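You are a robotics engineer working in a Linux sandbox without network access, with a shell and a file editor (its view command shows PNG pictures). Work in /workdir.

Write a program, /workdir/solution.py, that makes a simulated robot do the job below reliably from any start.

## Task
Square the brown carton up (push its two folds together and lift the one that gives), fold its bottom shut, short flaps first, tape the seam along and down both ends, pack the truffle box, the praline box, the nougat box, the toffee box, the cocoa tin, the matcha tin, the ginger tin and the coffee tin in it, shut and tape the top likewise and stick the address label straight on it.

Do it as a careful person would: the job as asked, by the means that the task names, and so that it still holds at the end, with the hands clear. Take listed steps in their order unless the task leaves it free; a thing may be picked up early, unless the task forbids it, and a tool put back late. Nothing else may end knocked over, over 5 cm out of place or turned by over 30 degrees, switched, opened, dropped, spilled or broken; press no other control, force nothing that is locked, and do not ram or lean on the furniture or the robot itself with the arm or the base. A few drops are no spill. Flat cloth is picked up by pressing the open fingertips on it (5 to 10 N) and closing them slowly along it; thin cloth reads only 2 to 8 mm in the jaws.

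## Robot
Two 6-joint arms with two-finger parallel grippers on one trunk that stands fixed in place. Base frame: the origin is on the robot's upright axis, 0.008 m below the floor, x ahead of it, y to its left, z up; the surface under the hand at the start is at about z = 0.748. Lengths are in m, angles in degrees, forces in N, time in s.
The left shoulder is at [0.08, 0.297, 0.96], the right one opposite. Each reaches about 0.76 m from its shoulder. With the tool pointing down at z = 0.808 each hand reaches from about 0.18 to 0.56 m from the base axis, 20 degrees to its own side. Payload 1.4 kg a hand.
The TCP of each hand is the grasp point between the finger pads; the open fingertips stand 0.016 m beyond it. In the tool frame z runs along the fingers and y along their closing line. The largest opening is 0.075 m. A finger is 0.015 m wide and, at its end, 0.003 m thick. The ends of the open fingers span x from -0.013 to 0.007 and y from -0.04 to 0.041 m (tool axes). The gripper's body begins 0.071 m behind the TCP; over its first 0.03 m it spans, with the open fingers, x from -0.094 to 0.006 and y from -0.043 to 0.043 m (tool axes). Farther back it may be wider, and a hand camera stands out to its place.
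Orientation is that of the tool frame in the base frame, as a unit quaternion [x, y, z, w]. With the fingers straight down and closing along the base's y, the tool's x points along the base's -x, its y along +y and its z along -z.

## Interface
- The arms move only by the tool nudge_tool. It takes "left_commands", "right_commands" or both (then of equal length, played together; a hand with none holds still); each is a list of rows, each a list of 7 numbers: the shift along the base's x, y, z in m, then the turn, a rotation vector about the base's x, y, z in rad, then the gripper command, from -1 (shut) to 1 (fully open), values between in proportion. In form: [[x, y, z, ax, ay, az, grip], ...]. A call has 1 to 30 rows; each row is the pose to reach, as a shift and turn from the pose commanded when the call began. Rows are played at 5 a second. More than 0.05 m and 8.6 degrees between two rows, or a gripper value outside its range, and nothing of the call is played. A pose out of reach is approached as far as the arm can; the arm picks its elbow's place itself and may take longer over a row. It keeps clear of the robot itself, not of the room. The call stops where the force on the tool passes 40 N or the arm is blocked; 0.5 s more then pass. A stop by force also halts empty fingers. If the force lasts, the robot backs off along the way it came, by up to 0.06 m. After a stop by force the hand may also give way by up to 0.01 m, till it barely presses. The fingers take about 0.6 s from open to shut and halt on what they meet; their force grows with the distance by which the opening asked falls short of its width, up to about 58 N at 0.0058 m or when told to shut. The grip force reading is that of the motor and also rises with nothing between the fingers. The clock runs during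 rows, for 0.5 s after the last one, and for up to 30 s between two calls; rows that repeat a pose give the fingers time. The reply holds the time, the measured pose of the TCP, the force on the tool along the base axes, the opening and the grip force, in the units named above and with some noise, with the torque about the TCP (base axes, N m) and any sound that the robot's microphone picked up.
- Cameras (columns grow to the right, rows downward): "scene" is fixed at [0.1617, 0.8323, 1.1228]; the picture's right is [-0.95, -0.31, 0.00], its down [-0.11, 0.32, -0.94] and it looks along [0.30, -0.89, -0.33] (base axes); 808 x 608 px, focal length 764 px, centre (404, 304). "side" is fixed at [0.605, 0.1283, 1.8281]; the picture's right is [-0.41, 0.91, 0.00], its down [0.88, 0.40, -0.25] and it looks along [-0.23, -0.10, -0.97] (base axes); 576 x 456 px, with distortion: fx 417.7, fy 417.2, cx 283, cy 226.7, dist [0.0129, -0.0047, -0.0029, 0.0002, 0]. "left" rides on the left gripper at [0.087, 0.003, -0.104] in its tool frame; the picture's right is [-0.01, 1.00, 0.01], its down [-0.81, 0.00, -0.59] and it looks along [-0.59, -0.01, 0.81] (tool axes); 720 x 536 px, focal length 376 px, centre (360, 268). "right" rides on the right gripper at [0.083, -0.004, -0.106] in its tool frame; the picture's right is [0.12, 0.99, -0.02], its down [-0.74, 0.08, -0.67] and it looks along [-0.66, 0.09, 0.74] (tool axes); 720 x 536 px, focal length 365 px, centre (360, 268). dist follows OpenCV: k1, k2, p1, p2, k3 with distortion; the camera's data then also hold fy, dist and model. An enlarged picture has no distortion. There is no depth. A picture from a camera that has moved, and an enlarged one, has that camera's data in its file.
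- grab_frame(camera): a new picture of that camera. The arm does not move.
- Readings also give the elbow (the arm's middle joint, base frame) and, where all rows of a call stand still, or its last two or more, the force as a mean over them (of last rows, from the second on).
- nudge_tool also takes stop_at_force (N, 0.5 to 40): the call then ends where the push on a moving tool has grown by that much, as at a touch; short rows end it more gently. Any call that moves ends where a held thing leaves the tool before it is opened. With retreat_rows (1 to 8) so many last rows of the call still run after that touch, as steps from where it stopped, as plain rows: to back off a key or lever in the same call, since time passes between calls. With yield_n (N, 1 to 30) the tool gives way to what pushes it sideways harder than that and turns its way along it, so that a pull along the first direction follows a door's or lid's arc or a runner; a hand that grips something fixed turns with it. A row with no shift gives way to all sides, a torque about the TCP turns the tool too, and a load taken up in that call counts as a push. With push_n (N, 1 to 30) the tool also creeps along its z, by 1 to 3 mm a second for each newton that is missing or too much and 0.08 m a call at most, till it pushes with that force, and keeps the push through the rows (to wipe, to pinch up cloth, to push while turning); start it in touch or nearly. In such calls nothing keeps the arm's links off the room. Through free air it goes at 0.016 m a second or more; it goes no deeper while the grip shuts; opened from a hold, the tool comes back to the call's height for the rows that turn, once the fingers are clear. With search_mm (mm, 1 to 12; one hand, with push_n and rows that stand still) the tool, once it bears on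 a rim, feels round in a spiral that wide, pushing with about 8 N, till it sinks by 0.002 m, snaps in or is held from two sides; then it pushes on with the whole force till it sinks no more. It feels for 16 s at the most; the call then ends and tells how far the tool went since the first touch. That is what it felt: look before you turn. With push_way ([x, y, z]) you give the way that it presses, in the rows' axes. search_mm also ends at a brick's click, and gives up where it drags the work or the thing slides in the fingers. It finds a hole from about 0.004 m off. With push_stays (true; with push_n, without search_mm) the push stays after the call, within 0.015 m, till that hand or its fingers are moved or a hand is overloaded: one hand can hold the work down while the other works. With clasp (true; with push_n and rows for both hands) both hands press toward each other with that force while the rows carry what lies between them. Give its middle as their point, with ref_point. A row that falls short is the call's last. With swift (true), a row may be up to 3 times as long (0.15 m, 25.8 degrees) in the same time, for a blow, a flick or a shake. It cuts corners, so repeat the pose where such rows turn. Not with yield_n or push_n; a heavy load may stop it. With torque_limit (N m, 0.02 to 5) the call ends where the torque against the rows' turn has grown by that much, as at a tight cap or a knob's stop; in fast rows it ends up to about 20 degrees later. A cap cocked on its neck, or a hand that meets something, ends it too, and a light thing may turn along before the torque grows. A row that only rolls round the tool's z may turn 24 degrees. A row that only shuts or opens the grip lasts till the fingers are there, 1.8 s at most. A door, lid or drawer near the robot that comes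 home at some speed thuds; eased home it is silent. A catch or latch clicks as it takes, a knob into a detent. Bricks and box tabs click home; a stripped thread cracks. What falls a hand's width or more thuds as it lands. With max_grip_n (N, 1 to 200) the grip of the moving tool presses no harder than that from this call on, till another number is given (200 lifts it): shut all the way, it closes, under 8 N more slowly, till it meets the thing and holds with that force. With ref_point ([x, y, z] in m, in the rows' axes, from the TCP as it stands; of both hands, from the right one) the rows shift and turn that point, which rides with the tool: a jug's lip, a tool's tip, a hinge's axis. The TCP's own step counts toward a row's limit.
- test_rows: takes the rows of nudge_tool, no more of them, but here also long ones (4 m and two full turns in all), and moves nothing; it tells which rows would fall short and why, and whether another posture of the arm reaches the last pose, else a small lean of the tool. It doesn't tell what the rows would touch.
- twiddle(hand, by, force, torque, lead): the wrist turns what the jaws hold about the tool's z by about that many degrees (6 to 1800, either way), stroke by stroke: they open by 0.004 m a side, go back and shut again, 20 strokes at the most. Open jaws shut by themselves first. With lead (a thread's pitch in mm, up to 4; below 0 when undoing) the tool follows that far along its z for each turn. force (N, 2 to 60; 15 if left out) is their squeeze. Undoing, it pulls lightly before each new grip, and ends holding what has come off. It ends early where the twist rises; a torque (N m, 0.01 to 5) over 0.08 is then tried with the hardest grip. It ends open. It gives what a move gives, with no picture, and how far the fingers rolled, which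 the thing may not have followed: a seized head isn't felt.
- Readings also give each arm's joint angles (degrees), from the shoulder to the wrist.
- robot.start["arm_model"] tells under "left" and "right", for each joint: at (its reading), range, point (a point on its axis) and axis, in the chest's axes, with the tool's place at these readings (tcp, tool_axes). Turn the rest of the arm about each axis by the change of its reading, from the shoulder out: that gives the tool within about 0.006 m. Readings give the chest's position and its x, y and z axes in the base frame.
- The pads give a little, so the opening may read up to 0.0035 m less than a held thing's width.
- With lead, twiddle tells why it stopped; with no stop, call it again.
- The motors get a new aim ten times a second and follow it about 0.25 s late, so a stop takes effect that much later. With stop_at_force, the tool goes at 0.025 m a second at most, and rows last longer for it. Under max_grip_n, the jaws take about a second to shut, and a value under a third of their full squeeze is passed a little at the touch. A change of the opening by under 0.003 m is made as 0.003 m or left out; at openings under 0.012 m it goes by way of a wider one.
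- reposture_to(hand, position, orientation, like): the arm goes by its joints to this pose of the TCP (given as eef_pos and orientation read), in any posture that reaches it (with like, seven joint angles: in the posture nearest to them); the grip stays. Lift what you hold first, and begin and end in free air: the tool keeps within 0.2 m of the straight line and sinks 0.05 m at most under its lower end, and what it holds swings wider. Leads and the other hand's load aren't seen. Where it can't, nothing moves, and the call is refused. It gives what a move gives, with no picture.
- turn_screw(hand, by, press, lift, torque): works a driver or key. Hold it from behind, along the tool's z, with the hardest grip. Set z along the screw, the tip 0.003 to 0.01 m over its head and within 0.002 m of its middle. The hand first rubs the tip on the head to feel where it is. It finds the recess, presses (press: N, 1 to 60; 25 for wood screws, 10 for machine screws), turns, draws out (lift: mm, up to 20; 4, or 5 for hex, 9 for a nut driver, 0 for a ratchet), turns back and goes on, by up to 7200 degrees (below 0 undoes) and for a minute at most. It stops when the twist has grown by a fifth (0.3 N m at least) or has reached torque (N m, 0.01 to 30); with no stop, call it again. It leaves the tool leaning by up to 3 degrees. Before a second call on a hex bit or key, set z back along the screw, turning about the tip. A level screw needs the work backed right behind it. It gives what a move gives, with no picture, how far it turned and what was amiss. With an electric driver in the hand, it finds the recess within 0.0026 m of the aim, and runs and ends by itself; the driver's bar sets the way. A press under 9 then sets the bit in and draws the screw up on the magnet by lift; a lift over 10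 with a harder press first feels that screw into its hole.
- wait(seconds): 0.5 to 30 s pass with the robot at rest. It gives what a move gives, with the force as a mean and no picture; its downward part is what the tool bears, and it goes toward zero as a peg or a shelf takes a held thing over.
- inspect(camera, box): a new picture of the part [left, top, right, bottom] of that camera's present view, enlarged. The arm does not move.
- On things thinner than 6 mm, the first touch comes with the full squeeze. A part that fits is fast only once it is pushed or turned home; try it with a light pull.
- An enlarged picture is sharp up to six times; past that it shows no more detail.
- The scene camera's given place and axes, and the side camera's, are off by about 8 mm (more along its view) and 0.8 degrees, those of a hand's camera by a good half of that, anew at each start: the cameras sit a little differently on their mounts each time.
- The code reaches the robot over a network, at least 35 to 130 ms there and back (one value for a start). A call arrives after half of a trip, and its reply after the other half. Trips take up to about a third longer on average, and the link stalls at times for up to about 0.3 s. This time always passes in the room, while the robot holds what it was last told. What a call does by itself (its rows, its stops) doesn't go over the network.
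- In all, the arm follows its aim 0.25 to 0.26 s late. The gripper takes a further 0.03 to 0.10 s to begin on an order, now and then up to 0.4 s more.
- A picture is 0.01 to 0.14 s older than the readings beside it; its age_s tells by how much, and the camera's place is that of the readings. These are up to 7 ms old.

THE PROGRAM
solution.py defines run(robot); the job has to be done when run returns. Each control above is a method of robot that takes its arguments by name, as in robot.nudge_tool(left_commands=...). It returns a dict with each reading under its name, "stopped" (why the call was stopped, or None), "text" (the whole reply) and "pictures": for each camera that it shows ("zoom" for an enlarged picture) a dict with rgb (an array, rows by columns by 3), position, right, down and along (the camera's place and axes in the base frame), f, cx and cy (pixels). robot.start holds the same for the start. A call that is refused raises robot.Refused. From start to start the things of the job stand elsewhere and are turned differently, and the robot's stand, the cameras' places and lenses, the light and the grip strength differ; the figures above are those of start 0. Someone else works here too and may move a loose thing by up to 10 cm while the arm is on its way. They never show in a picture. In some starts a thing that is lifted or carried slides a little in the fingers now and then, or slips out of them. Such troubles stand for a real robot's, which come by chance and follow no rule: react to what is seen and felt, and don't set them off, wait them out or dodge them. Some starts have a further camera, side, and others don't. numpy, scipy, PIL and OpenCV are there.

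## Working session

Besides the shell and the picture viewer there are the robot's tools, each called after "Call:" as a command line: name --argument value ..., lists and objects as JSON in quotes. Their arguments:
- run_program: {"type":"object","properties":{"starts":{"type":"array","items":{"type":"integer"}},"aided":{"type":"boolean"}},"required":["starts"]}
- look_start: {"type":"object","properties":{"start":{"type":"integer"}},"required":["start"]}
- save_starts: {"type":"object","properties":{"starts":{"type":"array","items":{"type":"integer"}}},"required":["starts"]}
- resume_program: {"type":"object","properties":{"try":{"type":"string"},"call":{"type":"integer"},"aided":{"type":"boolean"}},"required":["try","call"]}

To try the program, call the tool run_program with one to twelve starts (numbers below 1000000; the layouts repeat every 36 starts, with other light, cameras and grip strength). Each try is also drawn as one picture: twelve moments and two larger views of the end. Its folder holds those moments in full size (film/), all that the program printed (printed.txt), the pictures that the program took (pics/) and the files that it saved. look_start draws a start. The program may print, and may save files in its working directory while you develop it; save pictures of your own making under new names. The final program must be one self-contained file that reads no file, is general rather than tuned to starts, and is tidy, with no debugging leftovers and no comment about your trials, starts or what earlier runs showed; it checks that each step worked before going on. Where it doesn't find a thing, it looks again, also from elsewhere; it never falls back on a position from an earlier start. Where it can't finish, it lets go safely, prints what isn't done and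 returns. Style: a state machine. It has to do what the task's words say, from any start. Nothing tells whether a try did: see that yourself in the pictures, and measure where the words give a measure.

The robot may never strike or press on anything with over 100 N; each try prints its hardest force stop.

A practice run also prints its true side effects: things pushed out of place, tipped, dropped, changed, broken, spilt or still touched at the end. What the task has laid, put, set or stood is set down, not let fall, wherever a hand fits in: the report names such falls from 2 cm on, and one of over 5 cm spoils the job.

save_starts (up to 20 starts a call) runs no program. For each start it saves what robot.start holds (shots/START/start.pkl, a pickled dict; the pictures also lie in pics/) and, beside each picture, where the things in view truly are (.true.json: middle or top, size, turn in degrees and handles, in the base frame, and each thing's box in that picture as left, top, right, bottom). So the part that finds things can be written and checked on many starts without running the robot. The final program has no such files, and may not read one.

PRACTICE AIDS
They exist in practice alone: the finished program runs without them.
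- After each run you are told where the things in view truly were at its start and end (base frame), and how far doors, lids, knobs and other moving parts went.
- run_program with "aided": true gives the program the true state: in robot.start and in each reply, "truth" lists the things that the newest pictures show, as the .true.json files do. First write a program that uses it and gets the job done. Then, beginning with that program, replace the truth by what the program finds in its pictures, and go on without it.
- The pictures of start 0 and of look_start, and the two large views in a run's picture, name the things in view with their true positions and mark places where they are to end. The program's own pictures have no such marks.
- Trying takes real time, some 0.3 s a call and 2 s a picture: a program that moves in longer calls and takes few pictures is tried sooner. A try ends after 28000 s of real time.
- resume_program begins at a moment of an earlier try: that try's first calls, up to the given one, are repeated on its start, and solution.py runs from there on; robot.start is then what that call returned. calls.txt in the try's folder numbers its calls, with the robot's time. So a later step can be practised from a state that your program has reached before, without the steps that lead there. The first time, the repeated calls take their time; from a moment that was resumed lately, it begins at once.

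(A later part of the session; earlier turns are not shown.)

```bash
cd /workdir && cat src/5_carton.py src/6_plans.py
```

```text
# ---------------------------------------------------------------- the carton

LONG, SHORT, WALL, FLAP, BOARD, SLOT = .23, .16, .101, .08, .0035, .0043
ENDS, SIDES = ('right', 'left'), ('front', 'back')


class Carton:
    """The carton. Its frame lies amid the hinges of the open end, z out of that end, x toward the right wall."""

    def __init__(self, pose=Pose(), corner=90, closed=False, folds=None):
        self.pose, self.corner, self.closed = pose, corner, closed
        self.folds = dict.fromkeys(ENDS + SIDES, 0) | (folds or {})
        self.depth = WALL + (BOARD if closed else FLAP)

    def changed(self, pose=None, corner=None, **folds):
        return Carton(pose or self.pose, corner or self.corner, self.closed, self.folds | folds)

    def placed(self, foot, yaw, lying=False):
        """On the table with the middle of its walls over a point: open end up, or lying on its front wall."""
        if not lying:
            return self.changed(flat(foot + Z * self.depth, yaw))
        R = rot(Z, yaw) @ rot(X, 90)
        return self.changed(Pose(foot + Z * (BOARD + SHORT / 2 * sin(self.corner)) + R[:, 2] * WALL / 2, R))

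    def facing(self, yaw):
        """The same standing carton, with its walls named so that its frame is turned about this far."""
        if abs(wrap(self.pose.yaw - yaw)) < 90:
            return self
        return self.changed(self.pose @ flat((0, 0, 0), 180), **dict(zip(ENDS[::-1] + SIDES[::-1], self.folds.values())))

    @property
    def lying(self):
        return self.pose.R[2, 2] < .7

    @property
    def collapsed(self):
        return self.corner < 6

    @property
    def middle(self):
        return self.pose @ vec(0, 0, -WALL / 2)

    @property
    def foot(self):
        return vec(*self.middle[:2], self.points()[:, 2].min())

    def points(self):
        """Points all over the room that it takes."""
        u, v, w = np.mgrid[-.5:.5:8j, -.5:.5:6j, -self.depth:FLAP * cos(min(self.folds.values())):8j].reshape(3, -1)
        return self.pose @ np.column_stack([u * (LONG + 2 * BOARD) + v * SHORT * cos(self.corner),
                                            v * (SHORT * sin(self.corner) + 2 * BOARD), w])

    def hinge(self, side):
        """Frame on the middle of a flap's hinge, x out of the wall, and half the hinge's length."""
        across, sign = heading(self.corner), 1 if side in ('right', 'back') else -1
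        if side in SIDES:
            return self.pose @ flat(sign * across * SHORT / 2, sign * 90), LONG / 2
        return self.pose @ flat(vec(sign * LONG / 2, 0, -BOARD), self.corner - sign * 90), SHORT / 2

    def flap(self, side, fold):
        """Frame on the middle of the hinge: z toward the flap's free edge, x out of its outer face."""
        return self.hinge(side)[0] @ Pose(R=rot(Y, -fold))

    def blocks(self, without=()):
        blocks = []
        for side, fold in self.folds.items():
            hinge, half = self.hinge(side)
            blocks.append(Block(hinge @ Pose((BOARD / 2, 0, -self.depth / 2)), (BOARD / 2, half, self.depth / 2)))
            if side not in without:
                blocks.append(Block(self.flap(side, fold) @ Pose((BOARD / 2, 0, FLAP / 2)), (BOARD / 2, half, FLAP / 2)))
        return blocks

    def halo(self):
        """The room that it may take if it has been pushed a little."""
        base = flat(self.foot, self.pose.yaw)
        return Block(base, np.abs(base.inv() @ self.points()).max(0) + (.025, .025, 0))

    def solids(self):
        solids = []
        for side, fold in self.folds.items():
            hinge, half = self.hinge(side)
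            height, sheet = WALL - 2 * BOARD * (side in ENDS), oblong(0, BOARD, SLOT - half, half - SLOT)
            far = hinge @ Pose((0, 0, -height), rot(X, 180) @ rot(Y, -90 * self.closed))
            solids += [Solid(hinge, oblong(0, BOARD, -half, half), -height, 0, BROWN),
                       Solid(hinge @ Pose(R=rot(Y, -fold)), sheet, 0, FLAP, BROWN, fold < 75),
                       Solid(far, sheet, 0, FLAP, BROWN, not self.closed)]
        return solids


# ---------------------------------------------------------------- choosing how a hand does a step

def attitudes(step, steepest=90):
    """Tool axes that point down or lean up to so far, with every roll."""
    return np.array([rot(heading(toward), lean) @ DOWN @ rot(Z, roll) for lean in range(0, steepest + 1, step)
                     for toward in np.linspace(0, 360, max(1, round(360 / step * sin(lean))), endpoint=False)
                     for roll in range(0, 360, step)])


DOWN, NOWHERE = frame(-Z, -X), np.zeros((0, 4))
ATTITUDES = attitudes(15)
PAD = vec(-.003, 0, .006)
FINGER_TIP = np.array([(x, y, .016) for x in (-.013, .007) for y in (-.0023, .0023)])


def touch(point, R, way, force=0):
    """The shut fingertips bear on a point, with the corner or edge that is foremost along a way."""
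    ahead = FINGER_TIP @ (way @ R)
    at = FINGER_TIP[ahead > ahead.max() - 1e-4].mean(0)
    return Aim(tip_at(point, R, at), way * force, None, at)


def ease(gap):
    """1 for a gap that is ample, 0 for one that is too tight."""
    return np.minimum(gap / .015 + .3, 1)


class Step:
    """One hand's way through a step. Its merit is 1 at best, and 0 or less where it can't be done."""

    def __init__(self, merit=-1., arm=None, aims=(), hand=None):
        self.merit, self.arm, self.aims, self.hand = merit, arm, aims, hand

    @cached_property
    def balls(self):
        return self.arm.balls(np.array([self.arm.solve(aim.pose)[0] for aim in self.aims]), self.hand)

    @property
    def swept(self):
        """Centres and radii of all the room that the arm needs on the way."""
        centres, radii = self.balls
        return centres.reshape(1, -1, 3), np.tile(radii, len(centres))


class Plan:
    """All the ways (a cost and aims each) in which a hand could do a step, in a frame that is placed later."""

    def __init__(self, ways, opening=0, near=(), load=None):
        costs, self.ways = zip(*ways)
        self.P, self.R = (np.array([[getattr(aim.pose, part) for aim in way] for way in self.ways]) for part in 'pR')
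        self.hand, self.near = hand_balls(opening), near
        room = np.ones(len(costs))
        for block in near:
            centres = self.P[:, :, None] + self.hand[:, :3] @ self.R.swapaxes(2, 3)
            room = np.minimum(room, ease((block.distance(centres) - self.hand[:, 3])[..., 8:].min((1, 2))))
        self.kept = np.flatnonzero(room > 0)
        self.P, self.R, self.room, self.worth = (k[self.kept] for k in (self.P, self.R, room, np.exp(-np.array(costs))))
        self.hand = self.hand if load is None else np.vstack([self.hand, load])

    def best(self, arm, frames, blocks, other=None, least=0.):
        """The best way for an arm, with the plan's frame in one place or in one for each aim."""
        frames = frames if isinstance(frames, list) else [frames] * self.P.shape[1]
        p, R = np.array([f.p for f in frames]), np.array([f.R for f in frames])
        Q, margin = arm.chain.solve_all(((R @ self.P[..., None])[..., 0] + p).reshape(-1, 3), (R @ self.R).reshape(-1, 3, 3))
        Q, bound = Q.reshape(-1, len(frames), 6), np.minimum(margin.reshape(-1, len(frames)).min(1) / 16, self.room)
        order, space, chosen = np.argsort(-bound * self.worth), Space(arm.chain, self.hand, blocks, other), None
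        for start in range(0, len(order), 12):
            some = order[start:start + 12]
            if bound[some[0]] * self.worth[some[0]] <= least:
                break
            gaps = space.gaps(Q[some].reshape(-1, 6)).reshape(len(some), -1).min(1)
            centres, radii = arm.chain.balls(Q[some].reshape(-1, 6), NOWHERE)
            centres = (centres.reshape(len(some), len(frames), -1, 3) - p[:, None]) @ R
            for block in self.near:
                gaps = np.minimum(gaps, (block.distance(centres) - radii).min((1, 2)))
            merits = np.minimum(bound[some], ease(gaps)) * self.worth[some]
            if merits.max() > least:
                least, chosen = float(merits.max()), self.ways[self.kept[some[merits.argmax()]]]
        return Step(least, arm, [aim.within(f) for aim, f in zip(chosen, frames)], self.hand) if chosen else Step()


def finest(steps):
    return max(steps, key=lambda step: step.merit)


def pick_best(choices, merit, enough=1.):
    """Of (worth, choice) pairs, the choice for which worth times merit(choice, least) is most, or None."""
    best, chosen = 0, None
    for worth, choice in sorted(choices, key=lambda pair: -pair[0]):
        if worth * enough <= best * 1.05:
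            break
        value = worth * min(merit(choice, best / worth), enough)
        if value > best + 1e-6:
            best, chosen = value, choice
    return chosen


# ---------------------------------------------------------------- the ways of each step

OPENING = ((9, 18), (18, 15), (30, 9), (45, 6), (60, 4), (75, 3), (90, 2.5))
BENDING = (90, 100, 110, 120, 130, 138)


@cache
def squaring_plan(side, off, start):
    """The frame lies on the table under the left fold, x toward the right one.

    The aims: over the table, beside the fold, at it, through the corner angles of OPENING, then those of BENDING.
    The left fingertips bear on the lower board of their fold, the right fingers' flank on the upper board of theirs.
    """
    angles = [start] + [max(a, start) for a, _ in OPENING]

    def way(turn, tilt):
        def tip(x, z, lean, force, down=0):
            return touch(vec(x, off, z), rot(X, tilt) @ rot(Y, -side * lean) @ frame(-Z, turn * Y), -Z).exerting((side * force, 0, -down))

        forces = np.interp(angles, *zip(*OPENING))
        if side > 0:
            opening = [tip(-BOARD * sin(a), .001, np.interp(a, (30, 75), (24, 34)), force, force / 6) for a, force in zip(angles, forces)]
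            bending = [tip(-.007, .05, 40, 0)] + [tip(-.006, .05, 58, a / 35) for a in BENDING]
        else:
            opening = [tip(LONG + .001 + SHORT * cos(a) + BOARD * sin(a), max(SHORT * sin(a) - .004 - a / 9000, .003), 7, force)
                       for a, force in zip(angles, forces)]
            bending = [tip(LONG + (.007 - .05 * cos(a)) / sin(a) + .14 * cos(a), .14 * sin(a), 24, a / 35) for a in (90, *BENDING)]
        beside = opening[0].exerting() + -X * side * .016
        return [beside + Z * .02, beside, *opening, *bending]

    return Plan((abs(tilt) / 25, way(turn, tilt)) for turn in (1, -1) for tilt in range(-30, 31, 10))


@cache
def sliding_plan(side, across, corner, lying, closed, *folds):
    """The frame lies on the table under the carton's middle.

    The shut fingertips bear on one end of a lying carton, from the table. The open jaws come astride a corner of a standing one.
    """
    carton = Carton(Pose(), corner, closed, dict(zip(ENDS + SIDES, folds))).placed(vec(0, 0, 0), 0, lying)
    if lying:
        opening, inward, point = 0, X * side, vec(-side * (LONG / 2 + BOARD) - cos(corner) * SHORT / 2, 0, .001)
        force = inward * 7 - Z * (2.5 if side > 0 else .5)
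    else:
        opening, inward, point = .04, unit(vec(side, -across, 0)), vec(-side * (LONG / 2 + BOARD), across * (SHORT / 2 + BOARD), 0)
        force, point = unit(point) * (-10 if closed else -6), point + Z * (carton.depth - .03)

    def way(turn, tilt, lean):
        beside = np.cross(Z, inward)
        R = rot(inward, tilt) @ rot(beside, -lean) @ frame(-Z, turn * (beside if lying else inward))
        aim = touch(point + inward * opening / 2 * cos(tilt), R, -Z if lying else inward)
        near = aim.exerting(force * Z)
        return [aim + (Z * .023 - inward * (.025 + opening / 4)), near + inward * -.015, near + inward * .004] + [aim.exerting(force)] * 5

    tilts = range(-30, 31, 10) if lying else range(-50, 51, 10)
    return Plan(((abs(tilt) / (40 if lying else 160) + lean / 200, way(turn, tilt, lean))
                 for turn, tilt, lean in product((1, -1), tilts, range(25, 66, 10))), opening, carton.blocks())


@cache
def pressing_plan(side, middle):
    """Like sliding_plan, for the flat carton: the shut fingertips press on it, on their side of a line across it."""
    def way(x, y, R):
        aim = touch(vec(x, y, 2 * BOARD), R, -Z)
        return [aim + Z * .035, aim + Z * .01, aim] + [aim.exerting(-Z * 7)] * 5

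    xs = [x for x in middle - side * vec(.08, .13) if abs(x) < .18]
    return Plan(((1.3 + R[2, 2] + abs(y) - abs(x - middle) * 2.3, way(x, y, R)) for x, y, R in product(xs, (-.08, 0, .08), attitudes(20, 40))),
                0, [Block(Pose(X * middle), (.005, .2, .3))])


@cache
def pinch_plan(side, corner, leads):
    """In the carton's frame: the jaws come over a flap's free edge, then hold it, bent outward by each of the leads."""
    carton = Carton(corner=corner)
    hinge, half = carton.hinge(side)

    def way(turn, slant, off, share):
        poses = [hinge @ Pose((BOARD / 2, off, .057), rot(Y, lead * share) @ rot(X, slant) @ frame(-Z, turn * Y)) for lead in leads]
        return [Aim(pose) for pose in [poses[0].back(.05 / cos(slant) ** .5), *poses]]

    ways = ((abs(slant) / 400 + abs(off) * 3 + abs(share - 1) / 5, way(turn, slant, off, share)) for turn, slant, off, share in product(
        (1, -1), range(-60, 61, 12), np.linspace(-.4, .4, 5) * half, (.5, 1, 1.4) if any(leads) else (1,)))
    return Plan(ways, .04, carton.blocks([side]) + [Block(hinge @ Pose((BOARD / 2, 0, .03)), (0, half, .03))])


@cache
def edge_plan(side, start=0):
    """In the carton's frame: the fingertips lie across a flap's free edge and press it down along its arc."""
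    carton = Carton(folds=dict.fromkeys(ENDS, 95 * (side in SIDES)) | {'front': 45 * (side == 'back')})
    hinge, half = carton.hinge(side)
    force, lowest = (9, -.045) if side in ENDS else (13, .003)
    arc = [(rot(Y, -a) @ vec(BOARD * min(.5 + a / 60, 1), 0, FLAP) + X * .008 * ((a - start) / (52 - start)) ** 2,
            np.interp(a, (25, 52), (force, 4))) for a in [start] + [a for a in (6, 13, 22, 32, 42, 52) if a > start + 4]]
    points = [(arc[0][0] + Z * .014, 0), *arc, *((vec(-.056, 0, z), 4) for z in np.linspace(.03, lowest, 5 if side in ENDS else 3))]
    ways = ((abs(lean) / 300 + abs(off) * 2 + abs(skew) / 120,
             [Aim(tip_at(p + vec(.0035 * (turn < 0), off, 0), rot(Z, skew) @ rot(X, lean) @ frame(-Z, turn * X)), -Z * f).within(hinge)
              for p, f in points])
            for turn, lean, skew, off in product((1, -1)[:1 + (side in SIDES)], range(-40, 41, 10), range(-30, 31, 15), np.linspace(-.5, .5, 5) * half))
    return Plan(ways, 0, carton.blocks([side]))


@cache
def keeping_plan(end, side):
    """In the carton's frame: the fingertips come between the long flaps and keep a short one down while one of those closes."""
    carton = Carton(folds=dict.fromkeys(ENDS, 90))
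    sweep = [Block(carton.flap(side, fold) @ Pose(Z * FLAP / 2), (BOARD, LONG / 2, FLAP / 2)) for fold in (20, 40)]
    sign, ways = vec(1 if end == 'right' else -1, 1 if side == 'front' else -1, 1), []
    for R, x, y in product(ATTITUDES, (.047, .065, .08), (0, .025, .045)):
        aim = touch(sign * (x, y, -.004), R, -Z, 1)
        ways.append((.3 * (1 + R[2, 2]), [aim.exerting() + (Z * .03 - R[:, 2] * (.02, 0, .02)), aim]))
    return Plan(ways, 0, carton.blocks(ENDS) + sweep)


@cache
def squeeze_plan(side):
    """In the carton's frame: the open jaws come down astride an end wall and its bent flap, and close on both."""
    carton = Carton(folds=dict.fromkeys(ENDS, 70))
    points = ((-.012, .05, 0), (-.012, 0, 3), (-.012, -.03, 3), (-.003, -.03, 0))

    def way(turn, lean, tilt, off):
        R = rot(X, lean) @ rot(Y, tilt) @ frame(-Z, turn * Y)
        return [Aim(tip_at(vec(x, off, z), R), -Z * f).within(carton.hinge(side)[0]) for x, z, f in points]

    return Plan(((abs(k[1]) / 200 + abs(k[2]) / 70 + abs(k[3]) * 2, way(*k)) for k in product(
        (1, -1), range(-40, 41, 10), (-10, 0, 10), (-.04, -.02, 0, .02, .04))), Arm.FULL, carton.blocks([side]))


@cache
def shutting_plan():
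    """In the carton's frame: the open hand comes down astride the seam's left end and holds both long flaps shut."""
    def way(lean):
        R = rot(Y, lean) @ DOWN
        return [touch(vec(-.08, 0, BOARD + z), R, -Z).exerting(-Z * force, opening) for z, force, opening in (
            (.075, 0, .075), (.04, 2, .075), (.02, 6, .075), (.01, 8, .06), (0, 10, .05), (0, 14, .05))]

    return Plan(((abs(lean + 10) / 200, way(lean)) for lean in range(-50, 31, 10)), Arm.FULL, Carton(folds=SHUT).blocks(SIDES))


SHUT = dict.fromkeys(ENDS + SIDES, 90)
STEADY = ((-.08, .06), (-.04, .06), (0, .06), (.04, .06))


@cache
def dab_plan(*points):
    """In the carton's frame: the shut fingertips come down on one of these points of its top, not so flat that they dig in."""
    return Plan(((.7 * (1 + R[2, 2]) + abs(R[2, 0]) * .2 + (max(abs(R[2, 1]) - .62, 0) + max(abs(p[0]) - .04, 0) * 1.5) * 8,
                  [touch(vec(*p, BOARD), R, -Z)]) for p in points for R in attitudes(15, 60)), 0, Carton(folds=SHUT).blocks())


def gun_grip(reverse):
    """The tool on the gun's handle; reversed, its camera is on the side of the roll."""
    return Pose((-.045 if reverse else -.065, -.0175, .026), frame(sin(20) * X - cos(20) * Z, X if reverse else -X))


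@cache
def gun_plan(reverse):
    return Plan([(0, [Aim(gun_grip(reverse) + Z * .06), Aim(gun_grip(reverse))])], .045)


@cache
def towing_plan():
    """In the gun's frame: the shut fingertips come down on the hub, over the gun's balance, and press on it to take it along."""
    def way(R):
        aim = touch(vec(*Gun.BALANCE[:2], Gun.HEIGHT), R, -Z)
        return [aim + Z * .04, aim + Z * .01, aim] + [aim.exerting(-Z * 7)] * 3

    return Plan((1 + R[2, 2] + max(abs(R[2, 0]) - .4, 0), way(R)) for R in attitudes(15, 60))


def rolling(grip, x, z, pitch, force=(0, 0, 0)):
    """In the carton's frame: the gun's roller on the line of the seam, the gun pitched about it."""
    R = rot(Y, pitch + 90) @ rot(X, 90)
    return Aim(tip_at(vec(x, 0, z), R, Gun.ROLLER) @ grip, force, None, grip.inv() @ Gun.ROLLER)


AT_WALL, ON_TOP, TAB = LONG / 2 + BOARD + Gun.ROLLER_RADIUS, BOARD + Gun.ROLLER_RADIUS, .058
TAPING = ((AT_WALL + .03, -.053, 10), (AT_WALL, -.053, 10), (AT_WALL, .01, 10), (.06, ON_TOP, 0), (0, ON_TOP, -10),
          (-.05, ON_TOP, -25), (-.1, ON_TOP, -52), (-AT_WALL, .005, -55), (-AT_WALL, -.06, -55), (-AT_WALL - .03, -.06, -34))


@cache
def taping_plan():
    """In the carton's frame: the gun's course. Where room is short, it begins nearer to the wall."""
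    grip = gun_grip(True)
    first, *rest = (rolling(grip, *point) for point in TAPING)
    return Plan(((nearer * 40, [first + -X * nearer, *rest]) for nearer in (0, .012)), .02, load=Gun('').balls(grip.inv()))


PIVOT = vec(0, -.055, -.04)


@cache
def pivot_plan(side):
    """The frame lies amid the two fingertips that hold the carton by its end walls. They come beside it, touch it, then press.

    They bear on a corner, for the carton to swing about, but not on their narrow edges, which are slippery.
    """
    inward = X * side

    def way(R):
        aim = touch(-inward * (LONG / 2 + BOARD), R, inward)
        return [aim + inward * -.02, aim + inward * .006] + [aim.exerting(inward * 9 + Z * .5)] * 7

    ways = ((max(abs(abs(R[0, 0]) - .3) - .05, 0) * 2 + .1 - .1 * R[0, 2] * side, way(R))
            for R in ATTITUDES if R[0, 2] * side > .3 and abs(R[0, 0]) < max(abs(R[0, 1]) * .85, .35))
    return Plan(ways, 0, [Block(Pose(), (LONG / 2, .2, .2))])


OFF_MIDDLE = .005


def good_grip(tilt, short=0.):
    """The tool on a good, tilted about the jaws' closing line."""
    return tip_at(vec(-short, 0, Good.HEIGHT - np.interp(abs(tilt), (20, 30), (.007, .011))), rot(Y, -tilt) @ DOWN, PAD)


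@cache
def dragging_plan():
    """The frame lies amid a good's top, x away from the arm: the shut fingers hook over its far rim and draw it nearer."""
    return Plan((tilt / 25 + abs(roll) / 150, [touch(vec(x, 0, z), rot(Y, -tilt) @ DOWN @ rot(Z, roll), -Z, force)
                                               for x, z, force in ((.028, .02, 0), (.032, -.003, 4), (-.005, -.003, 4))])
                for tilt, roll in product(range(45, 70, 3), range(-90, 91, 15)))


@cache
def picking_plan(square, tilt, short=0., askew=False):
    """In a good's frame: from above to the grip. A box is taken by its faces, unless that may be askew."""
    grip = good_grip(tilt, short)
    yaws = range(0, 360, 90 if square and not askew else 10)
    return Plan(((square * abs(wrap(yaw, 90)) / 25, [Aim(pose).within(flat((0, 0, 0), yaw)) for pose in (grip.back(.02) + Z * .035, grip)])
                 for yaw in yaws), .066)


@cache
def righting_plan():
    """In a lying good's frame: the jaws take it aslant, from the side of its lid, so that they can stand it up."""
    grips = [Good.ON_SIDE @ good_grip(tilt, .006) @ tip_at(PAD, rot(Z, roll), PAD) for tilt, roll in ((50, 0), (40, 180))]
    return Plan(((0, [Aim(grip.back(.02) + Z * .04), Aim(grip)]) for grip in grips), .066)


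@cache
def packing_plan(tilt, x, y, z, square):
    """In the carton's frame: a good goes down between the flaps in five aims, swung clear of its neighbour, then to its place.

    Then the hand rises off it. By a box it comes down again on the side of the carton's middle, and pushes it to the wall.
    """
    def way(yaw, cant, entry):
        def aim(across, high, lean, swing=0):
            return Aim(tip_at(vec(x + .1 * sin(swing), across, z + high) + grip @ TIP, rot(Y, -swing) @ rot(X, lean) @ grip.R))

        grip, out = flat((0, 0, 0), yaw) @ good_grip(tilt, OFF_MIDDLE), np.sign(y)
        first, last = vec(y / 2 + entry / 1200, FLAP + .02 - z, entry), vec(y, 0, cant + 200 * y * square)
        push = [aim(out * far, high, cant + 200 * out * far) for far, high in ((-.018, .034), (-.018, .004), (.036, .004)) if square]
        down = [aim(*(last + (first - last) * share), 5 * (x > 0)) for share in (1, .75, .5, .25, .11)]
        return [*down, aim(*last), aim(y, .034, last[2]), *push]

    yaws = (0, 180) if square else (-20, -10, 0, 10, 20, 160, 170, 180, 190, 200)
    return Plan(((abs(cant) / 30 + abs(entry) / 200 + abs(wrap(yaw, 180)) / 100, way(yaw, cant, entry)) for yaw, cant, entry in product(
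        yaws, (-4, 0, 4) if square else (-8, -4, 0, 4, 8), range(-30, 31, 10))), .056, Carton(closed=True).blocks())


def label_grip(skew, turn, dip=0):
    """The tool on the label's free end, in the label's frame. The jaws come askew, and bend that end squarely up."""
    return Pose((-.038, 0, 0), rot(Y, dip)) @ tip_at(-X * .008 * abs(sin(skew)), frame(heading(skew), turn * heading(skew + 90)))


@cache
def label_plan(skew, turn, laying):
    """In the label's frame. To take it, the jaws come before its free end, onto it, up with it as they close, and off.

    To lay it, its far end touches first and the jaws come down on an arc about that. The last three aims draw them away.
    """
    def way(dip):
        arc = [.085 * vec(1 - cos(a), 0, sin(a)) for a in np.linspace(dip + 10, dip / 3, 5)]
        shifts = (arc[0] + Z * .015, *arc, *(arc[-1] + vec(*k) for k in ((-.012, 0, 0), (-.025, 0, .01), (-.025, 0, .04)))) if laying else (
            -X * .035, X * 0, .021 * vec(1 - cos(dip), 0, sin(dip)), Z * .03, vec(-.01, 0, .05), vec(-.04, 0, .08))
        return [Aim(label_grip(skew, turn, dip) + shift) for shift in shifts]

    return Plan(((dip / 120, way(dip)) for dip in range(12, 73 if laying else 61, 4)), .012 if laying else .03)
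```

```bash
cd /workdir && sed -n 331,530p src/90_work.py; cat src/91_job.py
```

```text
        self.float_roller(6, (wide, -.008), (wide, .01), (.122, high), (.104, high))
        for point in ((.104, ON_TOP, 6), TAPING[3]):
            self.press_roller(*point, -Z * 6)
        self.back_off({left: Z * .03})
        self.dab(steady.aims[0].within(self.carton.pose @ carton.pose.inv()), 18)
        for point in (*TAPING[4:6], (-.08, ON_TOP, -42), TAPING[6]):
            self.press_roller(*point, -Z * 6)
        self.go({left: left.aim.exerting(-Z * 9)})
        self.float_roller(-55, (-.1, high), (-.122, high), (-wide, .012))
        self.float_roller(-55, (-wide, -.01))
        self.go({left: left.aim.exerting(-Z * 18)})
        for z in (-.01, -.026, -.042, -TAB):
            self.press_roller(-AT_WALL, z, -55, X * 6)
        self.cut_tape()
        self.back_off({left: Z * .03})
        self.move(left, raised(left, 45))
        self.back_off({right: Z * .08})
        right.busy = False

    def cut_tape(self):
        """Tip the gun onto its blade till the tape has parted, and draw it away."""
        (left, right), self.heard = self.arms, []
        for pitch, force in ((-47, 5), (-41, 6), (-40, 8), (-39, 10), (-38, 11)):
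            if 'snap' not in self.heard:
                self.press_roller(-AT_WALL, -TAB, pitch, X * force)
        right.relax()
        self.go({right: rolling(right.grip, -AT_WALL - .03, -TAB, -40).within(self.carton.pose),
                 left: left.aim.exerting(Z * left.aim.force[2])}, speed=.04, hold=1)

    def bare_spots(self):
        """At how many places of its course the tape is seen to be missing. The right hand looks round the far end for that."""
        carton, arm, end = self.carton, self.right, self.carton.hinge('right')[0]
        self.aim_camera(arm, end.p, lambda q: .06 * norm(q - arm.q) - unit(end.inv() @ arm.chain.pose(q) @ self.mounts[arm].p)[0])
        views, bare = [view for view in self.views if view.arm] + [self.look(arm)], 0
        for point, normal, least in [(vec(x, 0, BOARD), Z, .17) for x in np.linspace(-.09, .09, 5)] + [
                (vec(side * (LONG / 2 + BOARD), 0, z), X * side, least) for side, least in ((1, .09), (-1, .2)) for z in (-.018, -.036)]:
            points, contrasts = carton.pose @ (point + np.outer((-.048, -.043, -.038, -.01, 0, .01, .038, .043, .048), Y)), []
            for view in views:
                pixels = view.project(points)
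                if unit(view.pose.p - points[4]) @ carton.pose.R @ normal > .35 and view.shows(points, pixels).all():
                    before, middle, behind = np.log(view.colours(pixels).reshape(3, 3, 3).mean(1) + .035)
                    contrasts.append(min(norm(middle - card) for card in (before, behind, (before + behind) / 2)))
            bare += max(contrasts, default=1) < least
        return bare

    def dab(self, aim, force):
        """The left fingertips come down on a point and press."""
        self.travel({self.left: aim.pose + Z * .015}, self.blocks(), 0, .012)
        self.settle(self.left)
        self.go({self.left: [aim.exerting(-Z * 2), aim.exerting(-Z * force)]}, speed=.04, hold=2)

    # turning the carton over

    @property
    def span(self):
        """The way from the right fingertips to the left ones."""
        return self.left.pose @ self.left.aim.at - self.right.pose @ self.right.aim.at

    def tipping(self, start, goal, least=0.):
        """Both hands' steps to lift the carton by two points off its middle and lay it on its side."""
        first, last = start.pose @ PIVOT, goal.pose @ vec(0, -PIVOT[1], -WALL - PIVOT[2])
        tall, ahead = math.hypot(SHORT / 2 + BOARD - PIVOT[1], WALL + FLAP + PIVOT[2]), -goal.pose.R[:, 2]
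        foot = vec(*last[:2], self.table.z) - ahead * tall * .45
        points = [first] * 3 + [vec(*first[:2], self.table.z + tall + .004), foot + Z * (tall + .01)]
        points += [foot + tall * (Z * cos(a) + ahead * sin(a)) - Z * .004 for a in (5, 15, 27)] + [last - Z * .003]
        frames = [flat(point, (goal if i > 3 else start).pose.yaw) for i, point in enumerate(points)]
        return [pivot_plan(arm.side).best(arm, frames, self.surroundings(), None, least) for arm in self.arms]

    def tip_over(self, target):
        """Lay the carton, which stands on its open flaps, on its side with those toward the robot, or first slide it round for that."""
        start, model = self.carton, Carton(closed=True)

        def merit(choice, least):
            goal = model.placed(*choice, True)
            value = self.room_for(goal)
            if value > least:
                value = min(value, *(step.merit for step in self.tipping(start, goal, least)))
            if value > least:
                value = min(value, self.fit_for_standing(goal, target, least))
            return value

        choices = [(1 - norm(foot - start.foot) * 2 - abs(turn) / 250, (foot + heading(start.pose.yaw + turn + 90) * .04, start.pose.yaw + turn))
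                   for foot in self.grid((.3, .6), (-.2, .2), .03) for turn in range(-75, 16, 15)]
        choice, ready = pick_best(choices, merit, .65), start.placed(self.places[0].foot, -76)
        if (start.pose.yaw > -60 or norm(start.foot - ready.foot) > .05) and (not choice or merit(choice, 0) < .4):
            return self.slide(self.sliding_goal(start, lambda goal, _: (-46 - goal.pose.yaw) / 50, wish=ready))
        check(choice, 'there is no room to turn the carton over')
        goal = model.placed(*choice, True)
        steps = self.tipping(start, goal)
        self.make_room(zone_of(goal, start.placed((start.foot + goal.foot) / 2, (start.pose.yaw + choice[1]) / 2)))
        self.approach(*steps, opening=0)
        self.confirm_carton()
        self.go({step.arm: step.aims[1:3] for step in steps}, speed=.03, hold=2)
        self.carton, self.likely, least = goal, [start], norm(self.span) - .016
        for part in (slice(3, 4), slice(4, 5), slice(5, None)):
            if norm(self.span) > least:
                self.go({step.arm: step.aims[part] for step in steps}, speed=.05, spin=15, hold=1)
        held = norm(self.span) > least
        self.back_off({arm: unit(self.span) * arm.side * .028 for arm in self.arms}, .04)
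        check(held, 'the carton has slipped from the fingertips')

    # packing

    def enter(self, place, tilt, opening=None):
        """Bring the left hand over a place in the carton. Returns its aims, for the long walls as they are seen from there."""
        step = self.packing(self.carton, place, tilt)
        check(step.merit > 0, 'the hand does not get into the carton')
        self.approach(step, opening=opening)
        across, shift = self.carton.pose.R[:, 1], self.confirm_carton(self.left).pose.p - self.carton.pose.p
        return [aim + across * (shift @ across) for aim in step.aims]

    def thread(self, aims):
        """Lead the left hand through aims one by one, making up for what it strays sideways."""
        for aim in aims:
            self.go({self.left: aim}, speed=.07, hold=1)
            self.left.urge(self.left.lag() * (.6, .6, 0))

    def stow(self, good, place, tilt):
        """Put a good in its place in the carton."""
        arm = self.left
        self.take_good(good, self.picking(arm, good, tilt, OFF_MIDDLE))
        self.lift(arm)
        aims = self.enter(place, tilt)
        check(arm.width > good.WIDTHS[0], f'the {good.name} slipped from the jaws')
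        self.thread(aims[:5])
        if arm.lag()[2] < -.01:
            self.blocked[place] += 1
            if self.blocked[place] < 3:
                self.thread(aims[3::-1])
                raise Trouble(f'something lies where the {good.name} is to go')
        else:
            self.go({arm: aims[5] + Z * (.004 + arm.lag()[2])}, speed=.04, hold=2)
        self.release(arm, arm.width + .009)
        good.packed = True
        self.thread(aims[6:7])
        self.shove(aims)

    def shove(self, aims):
        """Push a box that the hand is over against the long wall, and leave the carton."""
        if aims[7:]:
            above, beside, pushed = aims[7:]
            self.jaws(self.left, 0)
            self.thread([above, beside])
            self.go({self.left: pushed}, speed=.04, hold=1)
            self.left.relax()
            self.go({self.left: pushed.toward(beside, .5)}, speed=.06)
        self.thread(aims[3::-1])

    # labelling

    def labelling(self, carton, least=0.):
        """A merit; the steps that take the label, lay it on a long flap and hold it there; its place on the carton and in the jaws."""
        blocks, best, (left, right) = self.surroundings(), (least,), self.arms
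        for skew, turn in product(range(-60, 31, 10), (1, -1)):
            grip = label_grip(skew * turn, turn)
            if right.held and angle(grip.R, right.grip.R) > 1:
                continue
            take = label_plan(skew * turn, turn, False).best(right, self.feeder.pose + Z * Feeder.HEIGHT, blocks + carton.blocks())
            worth = min(take.merit * 1.4, 1) * (1.6 - abs(skew) / 200)
            for place in (flat((0, y, BOARD), yaw) for y, yaw in product((-.04, .04), (180, 0)) if worth > 0):
                lay = label_plan(skew * turn, turn, True).best(right, carton.pose @ place, blocks + carton.blocks(SIDES), None, best[0] / worth)
                if lay.merit > 0:
                    hold = dab_plan(tuple((place @ (X * .035))[:2].round(3))).best(left, carton.pose, blocks, lay.swept)
                    if worth * min(lay.merit, hold.merit) > best[0]:
                        best = worth * min(lay.merit, hold.merit), take, lay, hold, place, grip
        return best

    def take_label(self, step):
        arm = self.right
        self.aim_camera(arm, self.feeder.pose.p + Z * Feeder.HEIGHT, lambda q: norm(q - arm.solve(step.aims[0].pose)[0]))
        slip = self.confirm(self.feeder, arm)
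        near, there, bent, *off = (aim.within(slip) for aim in step.aims)
        self.approach(Step(1, arm, [near, there], step.hand), opening=.036)
        self.go({arm: there}, speed=.04, hold=1)
        check(norm(arm.lag()) < .008, 'the jaws do not get onto the label')
        self.settle(arm, tries=2)
        self.nip(arm, bent)
        self.go({arm: off}, speed=.04, hold=1)

    def stick_label(self, take, lay, hold, place, grip):
        """Take the label from its feeder, lay it on the carton and press it down."""
        left, right = self.arms
        if not right.held:
            self.take_label(take)
            right.held, right.grip = Label('label'), grip
        self.move(right, lay.aims[0].pose + Z * .02)
        self.go({right: lay.aims[0]}, speed=.04, hold=1)
        self.settle(right)
        self.go({right: lay.aims[1:-3]}, speed=.03, hold=1)
        right.held, right.busy = None, True
        self.dab(hold.aims[0], 6)
        self.jaws(right, .012, hold=3)
        self.go({right: lay.aims[-3:]}, speed=.03)
        self.stand_back(right)
        for along in (.018, 0, -.018, -.038):
            self.back_off({left: Z * .025})
            press = dab_plan(tuple((place @ (X * along))[:2].round(3))).best(left, self.carton.pose, self.surroundings())
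            check(press.merit > 0, 'the hand cannot press the label down')
            self.dab(press.aims[0], 6)
        self.back_off({left: Z * .025})


# ---------------------------------------------------------------- the job

class Job(Worker):
    """The state machine. Each state does one step, or finds it done, and names the next state."""
    STEPS = ('squaring the carton', 'folding its bottom', 'taping its bottom', 'packing the goods', 'folding its top',
             'taping its top', 'sticking the label on')
    WAY_OUT = {'give_up': 'clear_hands', 'return_gun': 'clear_hands', 'clear_hands': None}

    def __init__(self, robot):
        super().__init__(robot)
        self.state, self.done, self.visits, self.failures = 'survey', 0, Counter(), Counter()
        self.resume, self.given_up, self.creased, self.jams, self.near_enough = None, False, {}, 0, {}

    @property
    def stage(self):
        """What visits and failures are counted by."""
        return self.state, self.done, sum(good.packed for good in self.goods)

    def care(self, usual):
        """1 for the usual number of visits to a state, and less as it has to make do."""
        return np.interp(self.visits[self.stage], (usual, usual + 6), (1, .1))

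    def observe(self):
        carton, self.likely = self.see_carton(*self.likely), []
        return carton

    @property
    def place(self):
        """Where the carton is to stand for the step at hand."""
        return self.places[np.clip(self.done - 2, 0, 2)]

    @property
    def beyond(self):
        """A little past that place if the carton is near it, since it trails the hands on a short way."""
        carton, place = self.carton, self.place
        shift, turn = (place.foot - carton.foot) * (1, 1, 0), wrap(place.pose.yaw - carton.pose.yaw, 180)
        near = abs(turn) < 15 and not carton.lying
        return carton.placed(place.foot + near * np.clip(shift, -.003, .003), place.pose.yaw + near * np.clip(turn, -2, 2))

    def fitness(self, care):
        """What the carton's place is judged by before it is folded: at first by the taping too."""
        return self.fit_for_shutting if care > .6 else self.fit_for_folding

    def set_right(self, fitness, care):
        """Bring the carton back to its place if it has strayed too far: by a long flap while one stands. Tells whether it had."""
        if fitness(self.carton) > .35 * care * fitness(self.place):
            return False
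        if min(self.carton.folds[side] for side in SIDES) < 20:
            self.carry_toward(self.beyond, care)
        else:
            self.slide(self.beyond)
        self.observe()
        return True

    def survey(self):
        views = self.calibrate()
        self.find(self.card, [view for view in views if not view.glares], self.table.inside(CELLS) > .3)
        for view in views:
            view.hide_behind(self.screens())
        for thing in [thing for thing in (self.feeder, self.gun, *self.goods) if not self.find(thing, views)]:
            arm = self.left if isinstance(thing, Good) else self.right
            self.search(thing, arm, self.carton.foot + self.table.pose.R @ (.05, arm.side * .33, 0))
        return 'prepare'

    def prepare(self):
        """While the carton lies flat, put the gun and the goods out of the way of the work."""
        self.places = [self.work_place(Carton(closed=closed), packing) for closed, packing in ((False, False), (True, True), (True, False))]
        zone = self.course()
        self.reserved = np.vstack([zone, zone_of(*self.places, wider=.06)])
        if self.make_room(zone, needed=False):
            return 'prepare'
        if not self.gun_turned:
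            self.turn_gun(zone)
        return 'square'

    def square(self):
        carton = self.observe()
        if not carton.lying or carton.corner > 45:
            return 'stand'
        place = self.squaring_place(self.care(2))
        if place is carton:
            self.open_up(1.25 + .15 * min(self.failures[self.stage], 2))
        else:
            self.slide(place)
        return 'square'

    def stand(self):
        """Bring the carton upright and square to where it can be shut."""
        carton, care = self.carton, self.care(4)
        if carton.lying and carton.corner < 45:
            return 'square'
        square = not carton.lying and abs(carton.corner - 90) < 10 - 4 * care
        if square and self.fitness(care)(carton) > .5 * care * self.fitness(care)(self.place):
            self.done, self.creased, self.jams = max(self.done, 1), {}, 0
            return 'fold'
        if carton.lying or carton.closed or not self.true_up(self.place):
            self.carry_toward(self.beyond, care)
        self.observe()
        return 'stand'

    def proud_flap(self):
        """The short flap that may be in the long ones' way: one that could not be squeezed home, after jams each in turn."""
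        ends = sorted(ENDS, key=lambda side: -self.creased.get(side, 0))
        doubtful = self.jams or self.creased.get(ends[0], 0) > PROUD
        return ends[self.jams // 2 % 2] if doubtful and self.failures[self.stage] < 3 else None

    def fold(self):
        carton = self.carton
        if carton.lying:
            return 'stand'
        if self.set_right(self.fitness(self.care(9)), self.care(9)):
            return 'fold'
        standing = [side for side, fold in carton.folds.items() if fold < (45 if side in ENDS else 36)]
        fresh = [side for side in ENDS if side not in self.creased and max(carton.folds[long] for long in SIDES) < 10]
        if standing and standing[0] in ENDS:
            self.bend(standing[0])
        elif fresh:
            self.creased[fresh[0]] = self.crease(fresh[0], .012 if carton.closed or self.jams else .017)
        elif not standing:
            self.done = 5 if carton.closed else 2
            return 'tape'
        else:
            return self.fold_long(*standing)
        self.observe()
        return 'fold'

    def fold_long(self, side, second=None):
        """If a long flap of the empty carton jams, the short ones are first squeezed once more."""
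        self.bend(side, second and self.proud_flap())
        if self.observe().folds[side] < 36:
            self.creased, self.jams = self.creased if self.carton.closed or self.jams else {}, self.jams + 1
        return 'fold'

    def tape(self):
        if self.set_right(self.fit_for_taping, self.care(1)):
            return 'tape'
        self.make_room(zone_of(taping_plan().best(self.right, self.carton.pose, self.fixed())))
        if self.gun_step(self.gun.pose, True).merit <= 0:
            self.turn_gun()
        self.take_gun(True)
        self.roll_tape(.01 + .002 * min(self.failures[self.stage], 5))
        self.lay_gun(self.gun.pose)
        return 'check_tape'

    def check_tape(self):
        carton = self.observe()
        if min(carton.folds[side] for side in SIDES) < 78:
            return 'fold'
        if self.bare_spots():
            print('The tape is missing in places.')
            if self.visits[self.stage] < 3 + self.failures[('tape', *self.stage[1:])]:
                return 'tape'
        self.done = 6 if carton.closed else 3
        return 'label' if carton.closed else 'gather'

    def gather(self):
        """Fetch the far goods while the carton is not in the arm's way."""
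        zone = zone_of(self.place, wider=.02)
        good = next((good for good in self.by_distance(self.goods) if self.remoteness(good.pose.p) > max(
            self.near_enough.get(good, .52), self.remoteness_aside(good, zone) + .04)), None)
        if not good or self.visits[self.stage] > 18 or self.failures[self.stage] > 3:
            self.review_goods()
            return 'turn_over'
        before = good.pose.p
        self.shift_good(good, zone)
        self.near_enough[good] = .61 if norm(good.pose.p - before) > .008 else np.inf
        return 'gather'

    def turn_over(self):
        if self.observe().closed:
            return 'set_up'
        self.tip_over(self.place)
        return 'turn_over'

    def set_up(self):
        """Bring the carton, open end up, to where it can be packed."""
        care = self.care(3)
        if not self.carton.lying and self.fit_for_packing(self.carton) > .65 * care * self.fit_for_packing(self.place):
            return 'pack'
        self.carry_toward(self.place, care)
        self.observe()
        return 'set_up'

    def pack(self):
        waiting = [good for good in self.goods if not good.packed]
        if not waiting:
            self.observe()
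            self.done = 4
            return 'stand'
        place = PLACES[-len(waiting)]
        goods = self.by_distance(good for good in waiting if isinstance(good, place[0]))
        merits = {tilt: self.packing(self.carton, place, tilt).merit for tilt in tilts(place)}
        if max(merits.values()) <= 0:
            return 'set_up'
        for beside in PLACES[:-len(waiting)] if self.blocked[place] else ():
            if beside[:2] == (Box, place[1]):
                aims = self.enter(beside, max(merits, key=merits.get), 0)
                self.thread(aims[:4])
                self.shove(aims)
        choices = [(merit, (good, tilt)) for tilt, merit in merits.items() if merit > .6 * max(merits.values())
                   for good in goods if not good.lying]
        choice = pick_best(choices, lambda choice, least: self.picking(self.left, *choice, OFF_MIDDLE, least=max(least, .3)).merit)
        if choice:
            self.stow(choice[0], place, choice[1])
        else:
            self.shift_good(goods[0])
        return 'pack'

    def label(self):
        merit, *how = self.labelling(self.observe())
        if merit < (.72 if self.visits[self.stage] < 3 else .1) and not self.right.held:
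            goal = self.sliding_goal(self.carton, lambda goal, least: self.labelling(goal, least / .6)[0] * .6, 2)
            if self.labelling(goal)[0] > merit * 1.2:
                self.slide(goal)
                return 'label'
        check(how, 'the hands cannot bring the label to the carton')
        self.stick_label(*how)
        carton, label = self.observe(), Label('label')
        check(label.refine(self.views, carton.pose @ how[3]), 'the label is not on the carton')
        if abs(wrap(label.pose.yaw - carton.pose.yaw, 180)) > 8:
            print('The label is stuck on askew.')
        self.done = 7
        return 'return_gun'

    @property
    def gun_is_back(self):
        home = self.gun_home
        return not home or not self.right.held and norm(self.gun.pose.p - home.p) < .04 and angle(self.gun.pose.R, home.R) < 23

    def return_gun(self):
        if self.gun_is_back:
            return 'clear_hands'
        (pose, merit), now, way = self.home_for_gun(self.carton), self.gun.pose, (self.gun_home.p - self.gun.pose.p) * .92
        if not self.right.held and angle(now.R, self.gun_home.R) < 20 and self.towing(now, way).merit > .2:
            self.tow_gun(way)
        elif not self.right.held and self.gun_step(now, False).merit <= 0:
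            self.turn_gun()
        elif merit > .3:
            if not self.right.held:
                self.take_gun(False)
            self.lay_gun(pose)
            self.confirm(self.gun, self.right)
        else:
            self.slide(self.sliding_goal(self.observe(), lambda goal, _: self.home_for_gun(goal)[1] * 1.5))
            self.observe()
        return 'return_gun'

    def clear_hands(self):
        self.travel({arm: raised(arm, arm.side * 30) for arm in self.arms if not arm.held}, self.blocks(), Arm.FULL)
        return None

    def draw_back(self):
        """After a trouble: take all force off, let go of what is not carried, and raise the hands."""
        for arm in self.arms:
            arm.relax()
            arm.aim, arm.busy = Aim(arm.pose), False
        self.go({arm: arm.aim.exerting(opening=None if arm.held else min(arm.width + .02, Arm.FULL)) for arm in self.arms}, hold=5)
        for arm in self.arms:
            if arm.held and arm.width < arm.held.WIDTHS[0]:
                arm.held.upset = True
                self.release(arm, arm.width + .02)
            start, other = arm.aim.pose, self.other(arm).balls()
            least = min(gap_between(arm.balls(), other)[0] - .005, -.005)
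            way = list(takewhile(lambda pose: arm.reach(pose) > 0 and gap_between(arm.balls(arm.solve(pose)[0]), other)[0] > least, (
                start.back(.02 * (not arm.held)) + Z * z for z in np.linspace(0, max(TABLE_ABOUT + .22 - start.p[2], .05), 9))))
            if way:
                self.go({arm: way}, speed=.07)
        return 'take_stock' if self.table and not self.given_up else self.resume

    def unload(self):
        for arm in self.arms:
            if isinstance(arm.held, Good):
                self.set_good_aside(arm)

    def take_stock(self):
        self.unload()
        self.observe()
        if self.right.held is self.gun:
            self.lay_gun(self.gun.pose)
        elif self.gun.upset and self.gun.pose and not self.right.held:
            self.search(self.gun, self.right, self.gun.pose.p)
            self.gun.upset = False
        self.review_goods()
        return self.resume

    def give_up(self):
        """Put down whatever the hands hold."""
        self.unload()
        if self.right.held is self.gun:
            self.lay_gun(self.gun.pose)
        return 'return_gun' if self.table else None

    def step(self):
        """Do one state. One that fails is taken up again; one that keeps failing leads to the way out."""
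        state, stage = self.state, self.stage
        self.visits[stage] += 1
        try:
            check(self.visits[stage] < 30, 'there is no headway')
            self.state = getattr(self, state)()
        except Exception as trouble:
            print(f'{state}: {trouble}')
            self.failures[stage] += 1
            if state not in ('draw_back', 'take_stock'):
                self.resume = 'check_tape' if state == 'tape' else state
            if self.failures[stage] > 8:
                self.resume, self.given_up = self.resume and self.WAY_OUT.get(self.resume, 'give_up'), True
            self.state = self.resume if state == 'draw_back' else 'draw_back'

    def run(self):
        while self.state:
            self.step()
        left = self.STEPS[self.done:] + ('putting the tape gun back',) * (not self.gun_is_back)
        print('Not done: ' + ', '.join(left) + '.' if left else 'The carton is packed, taped and labelled.')


def run(robot):
    Job(robot).run()
```

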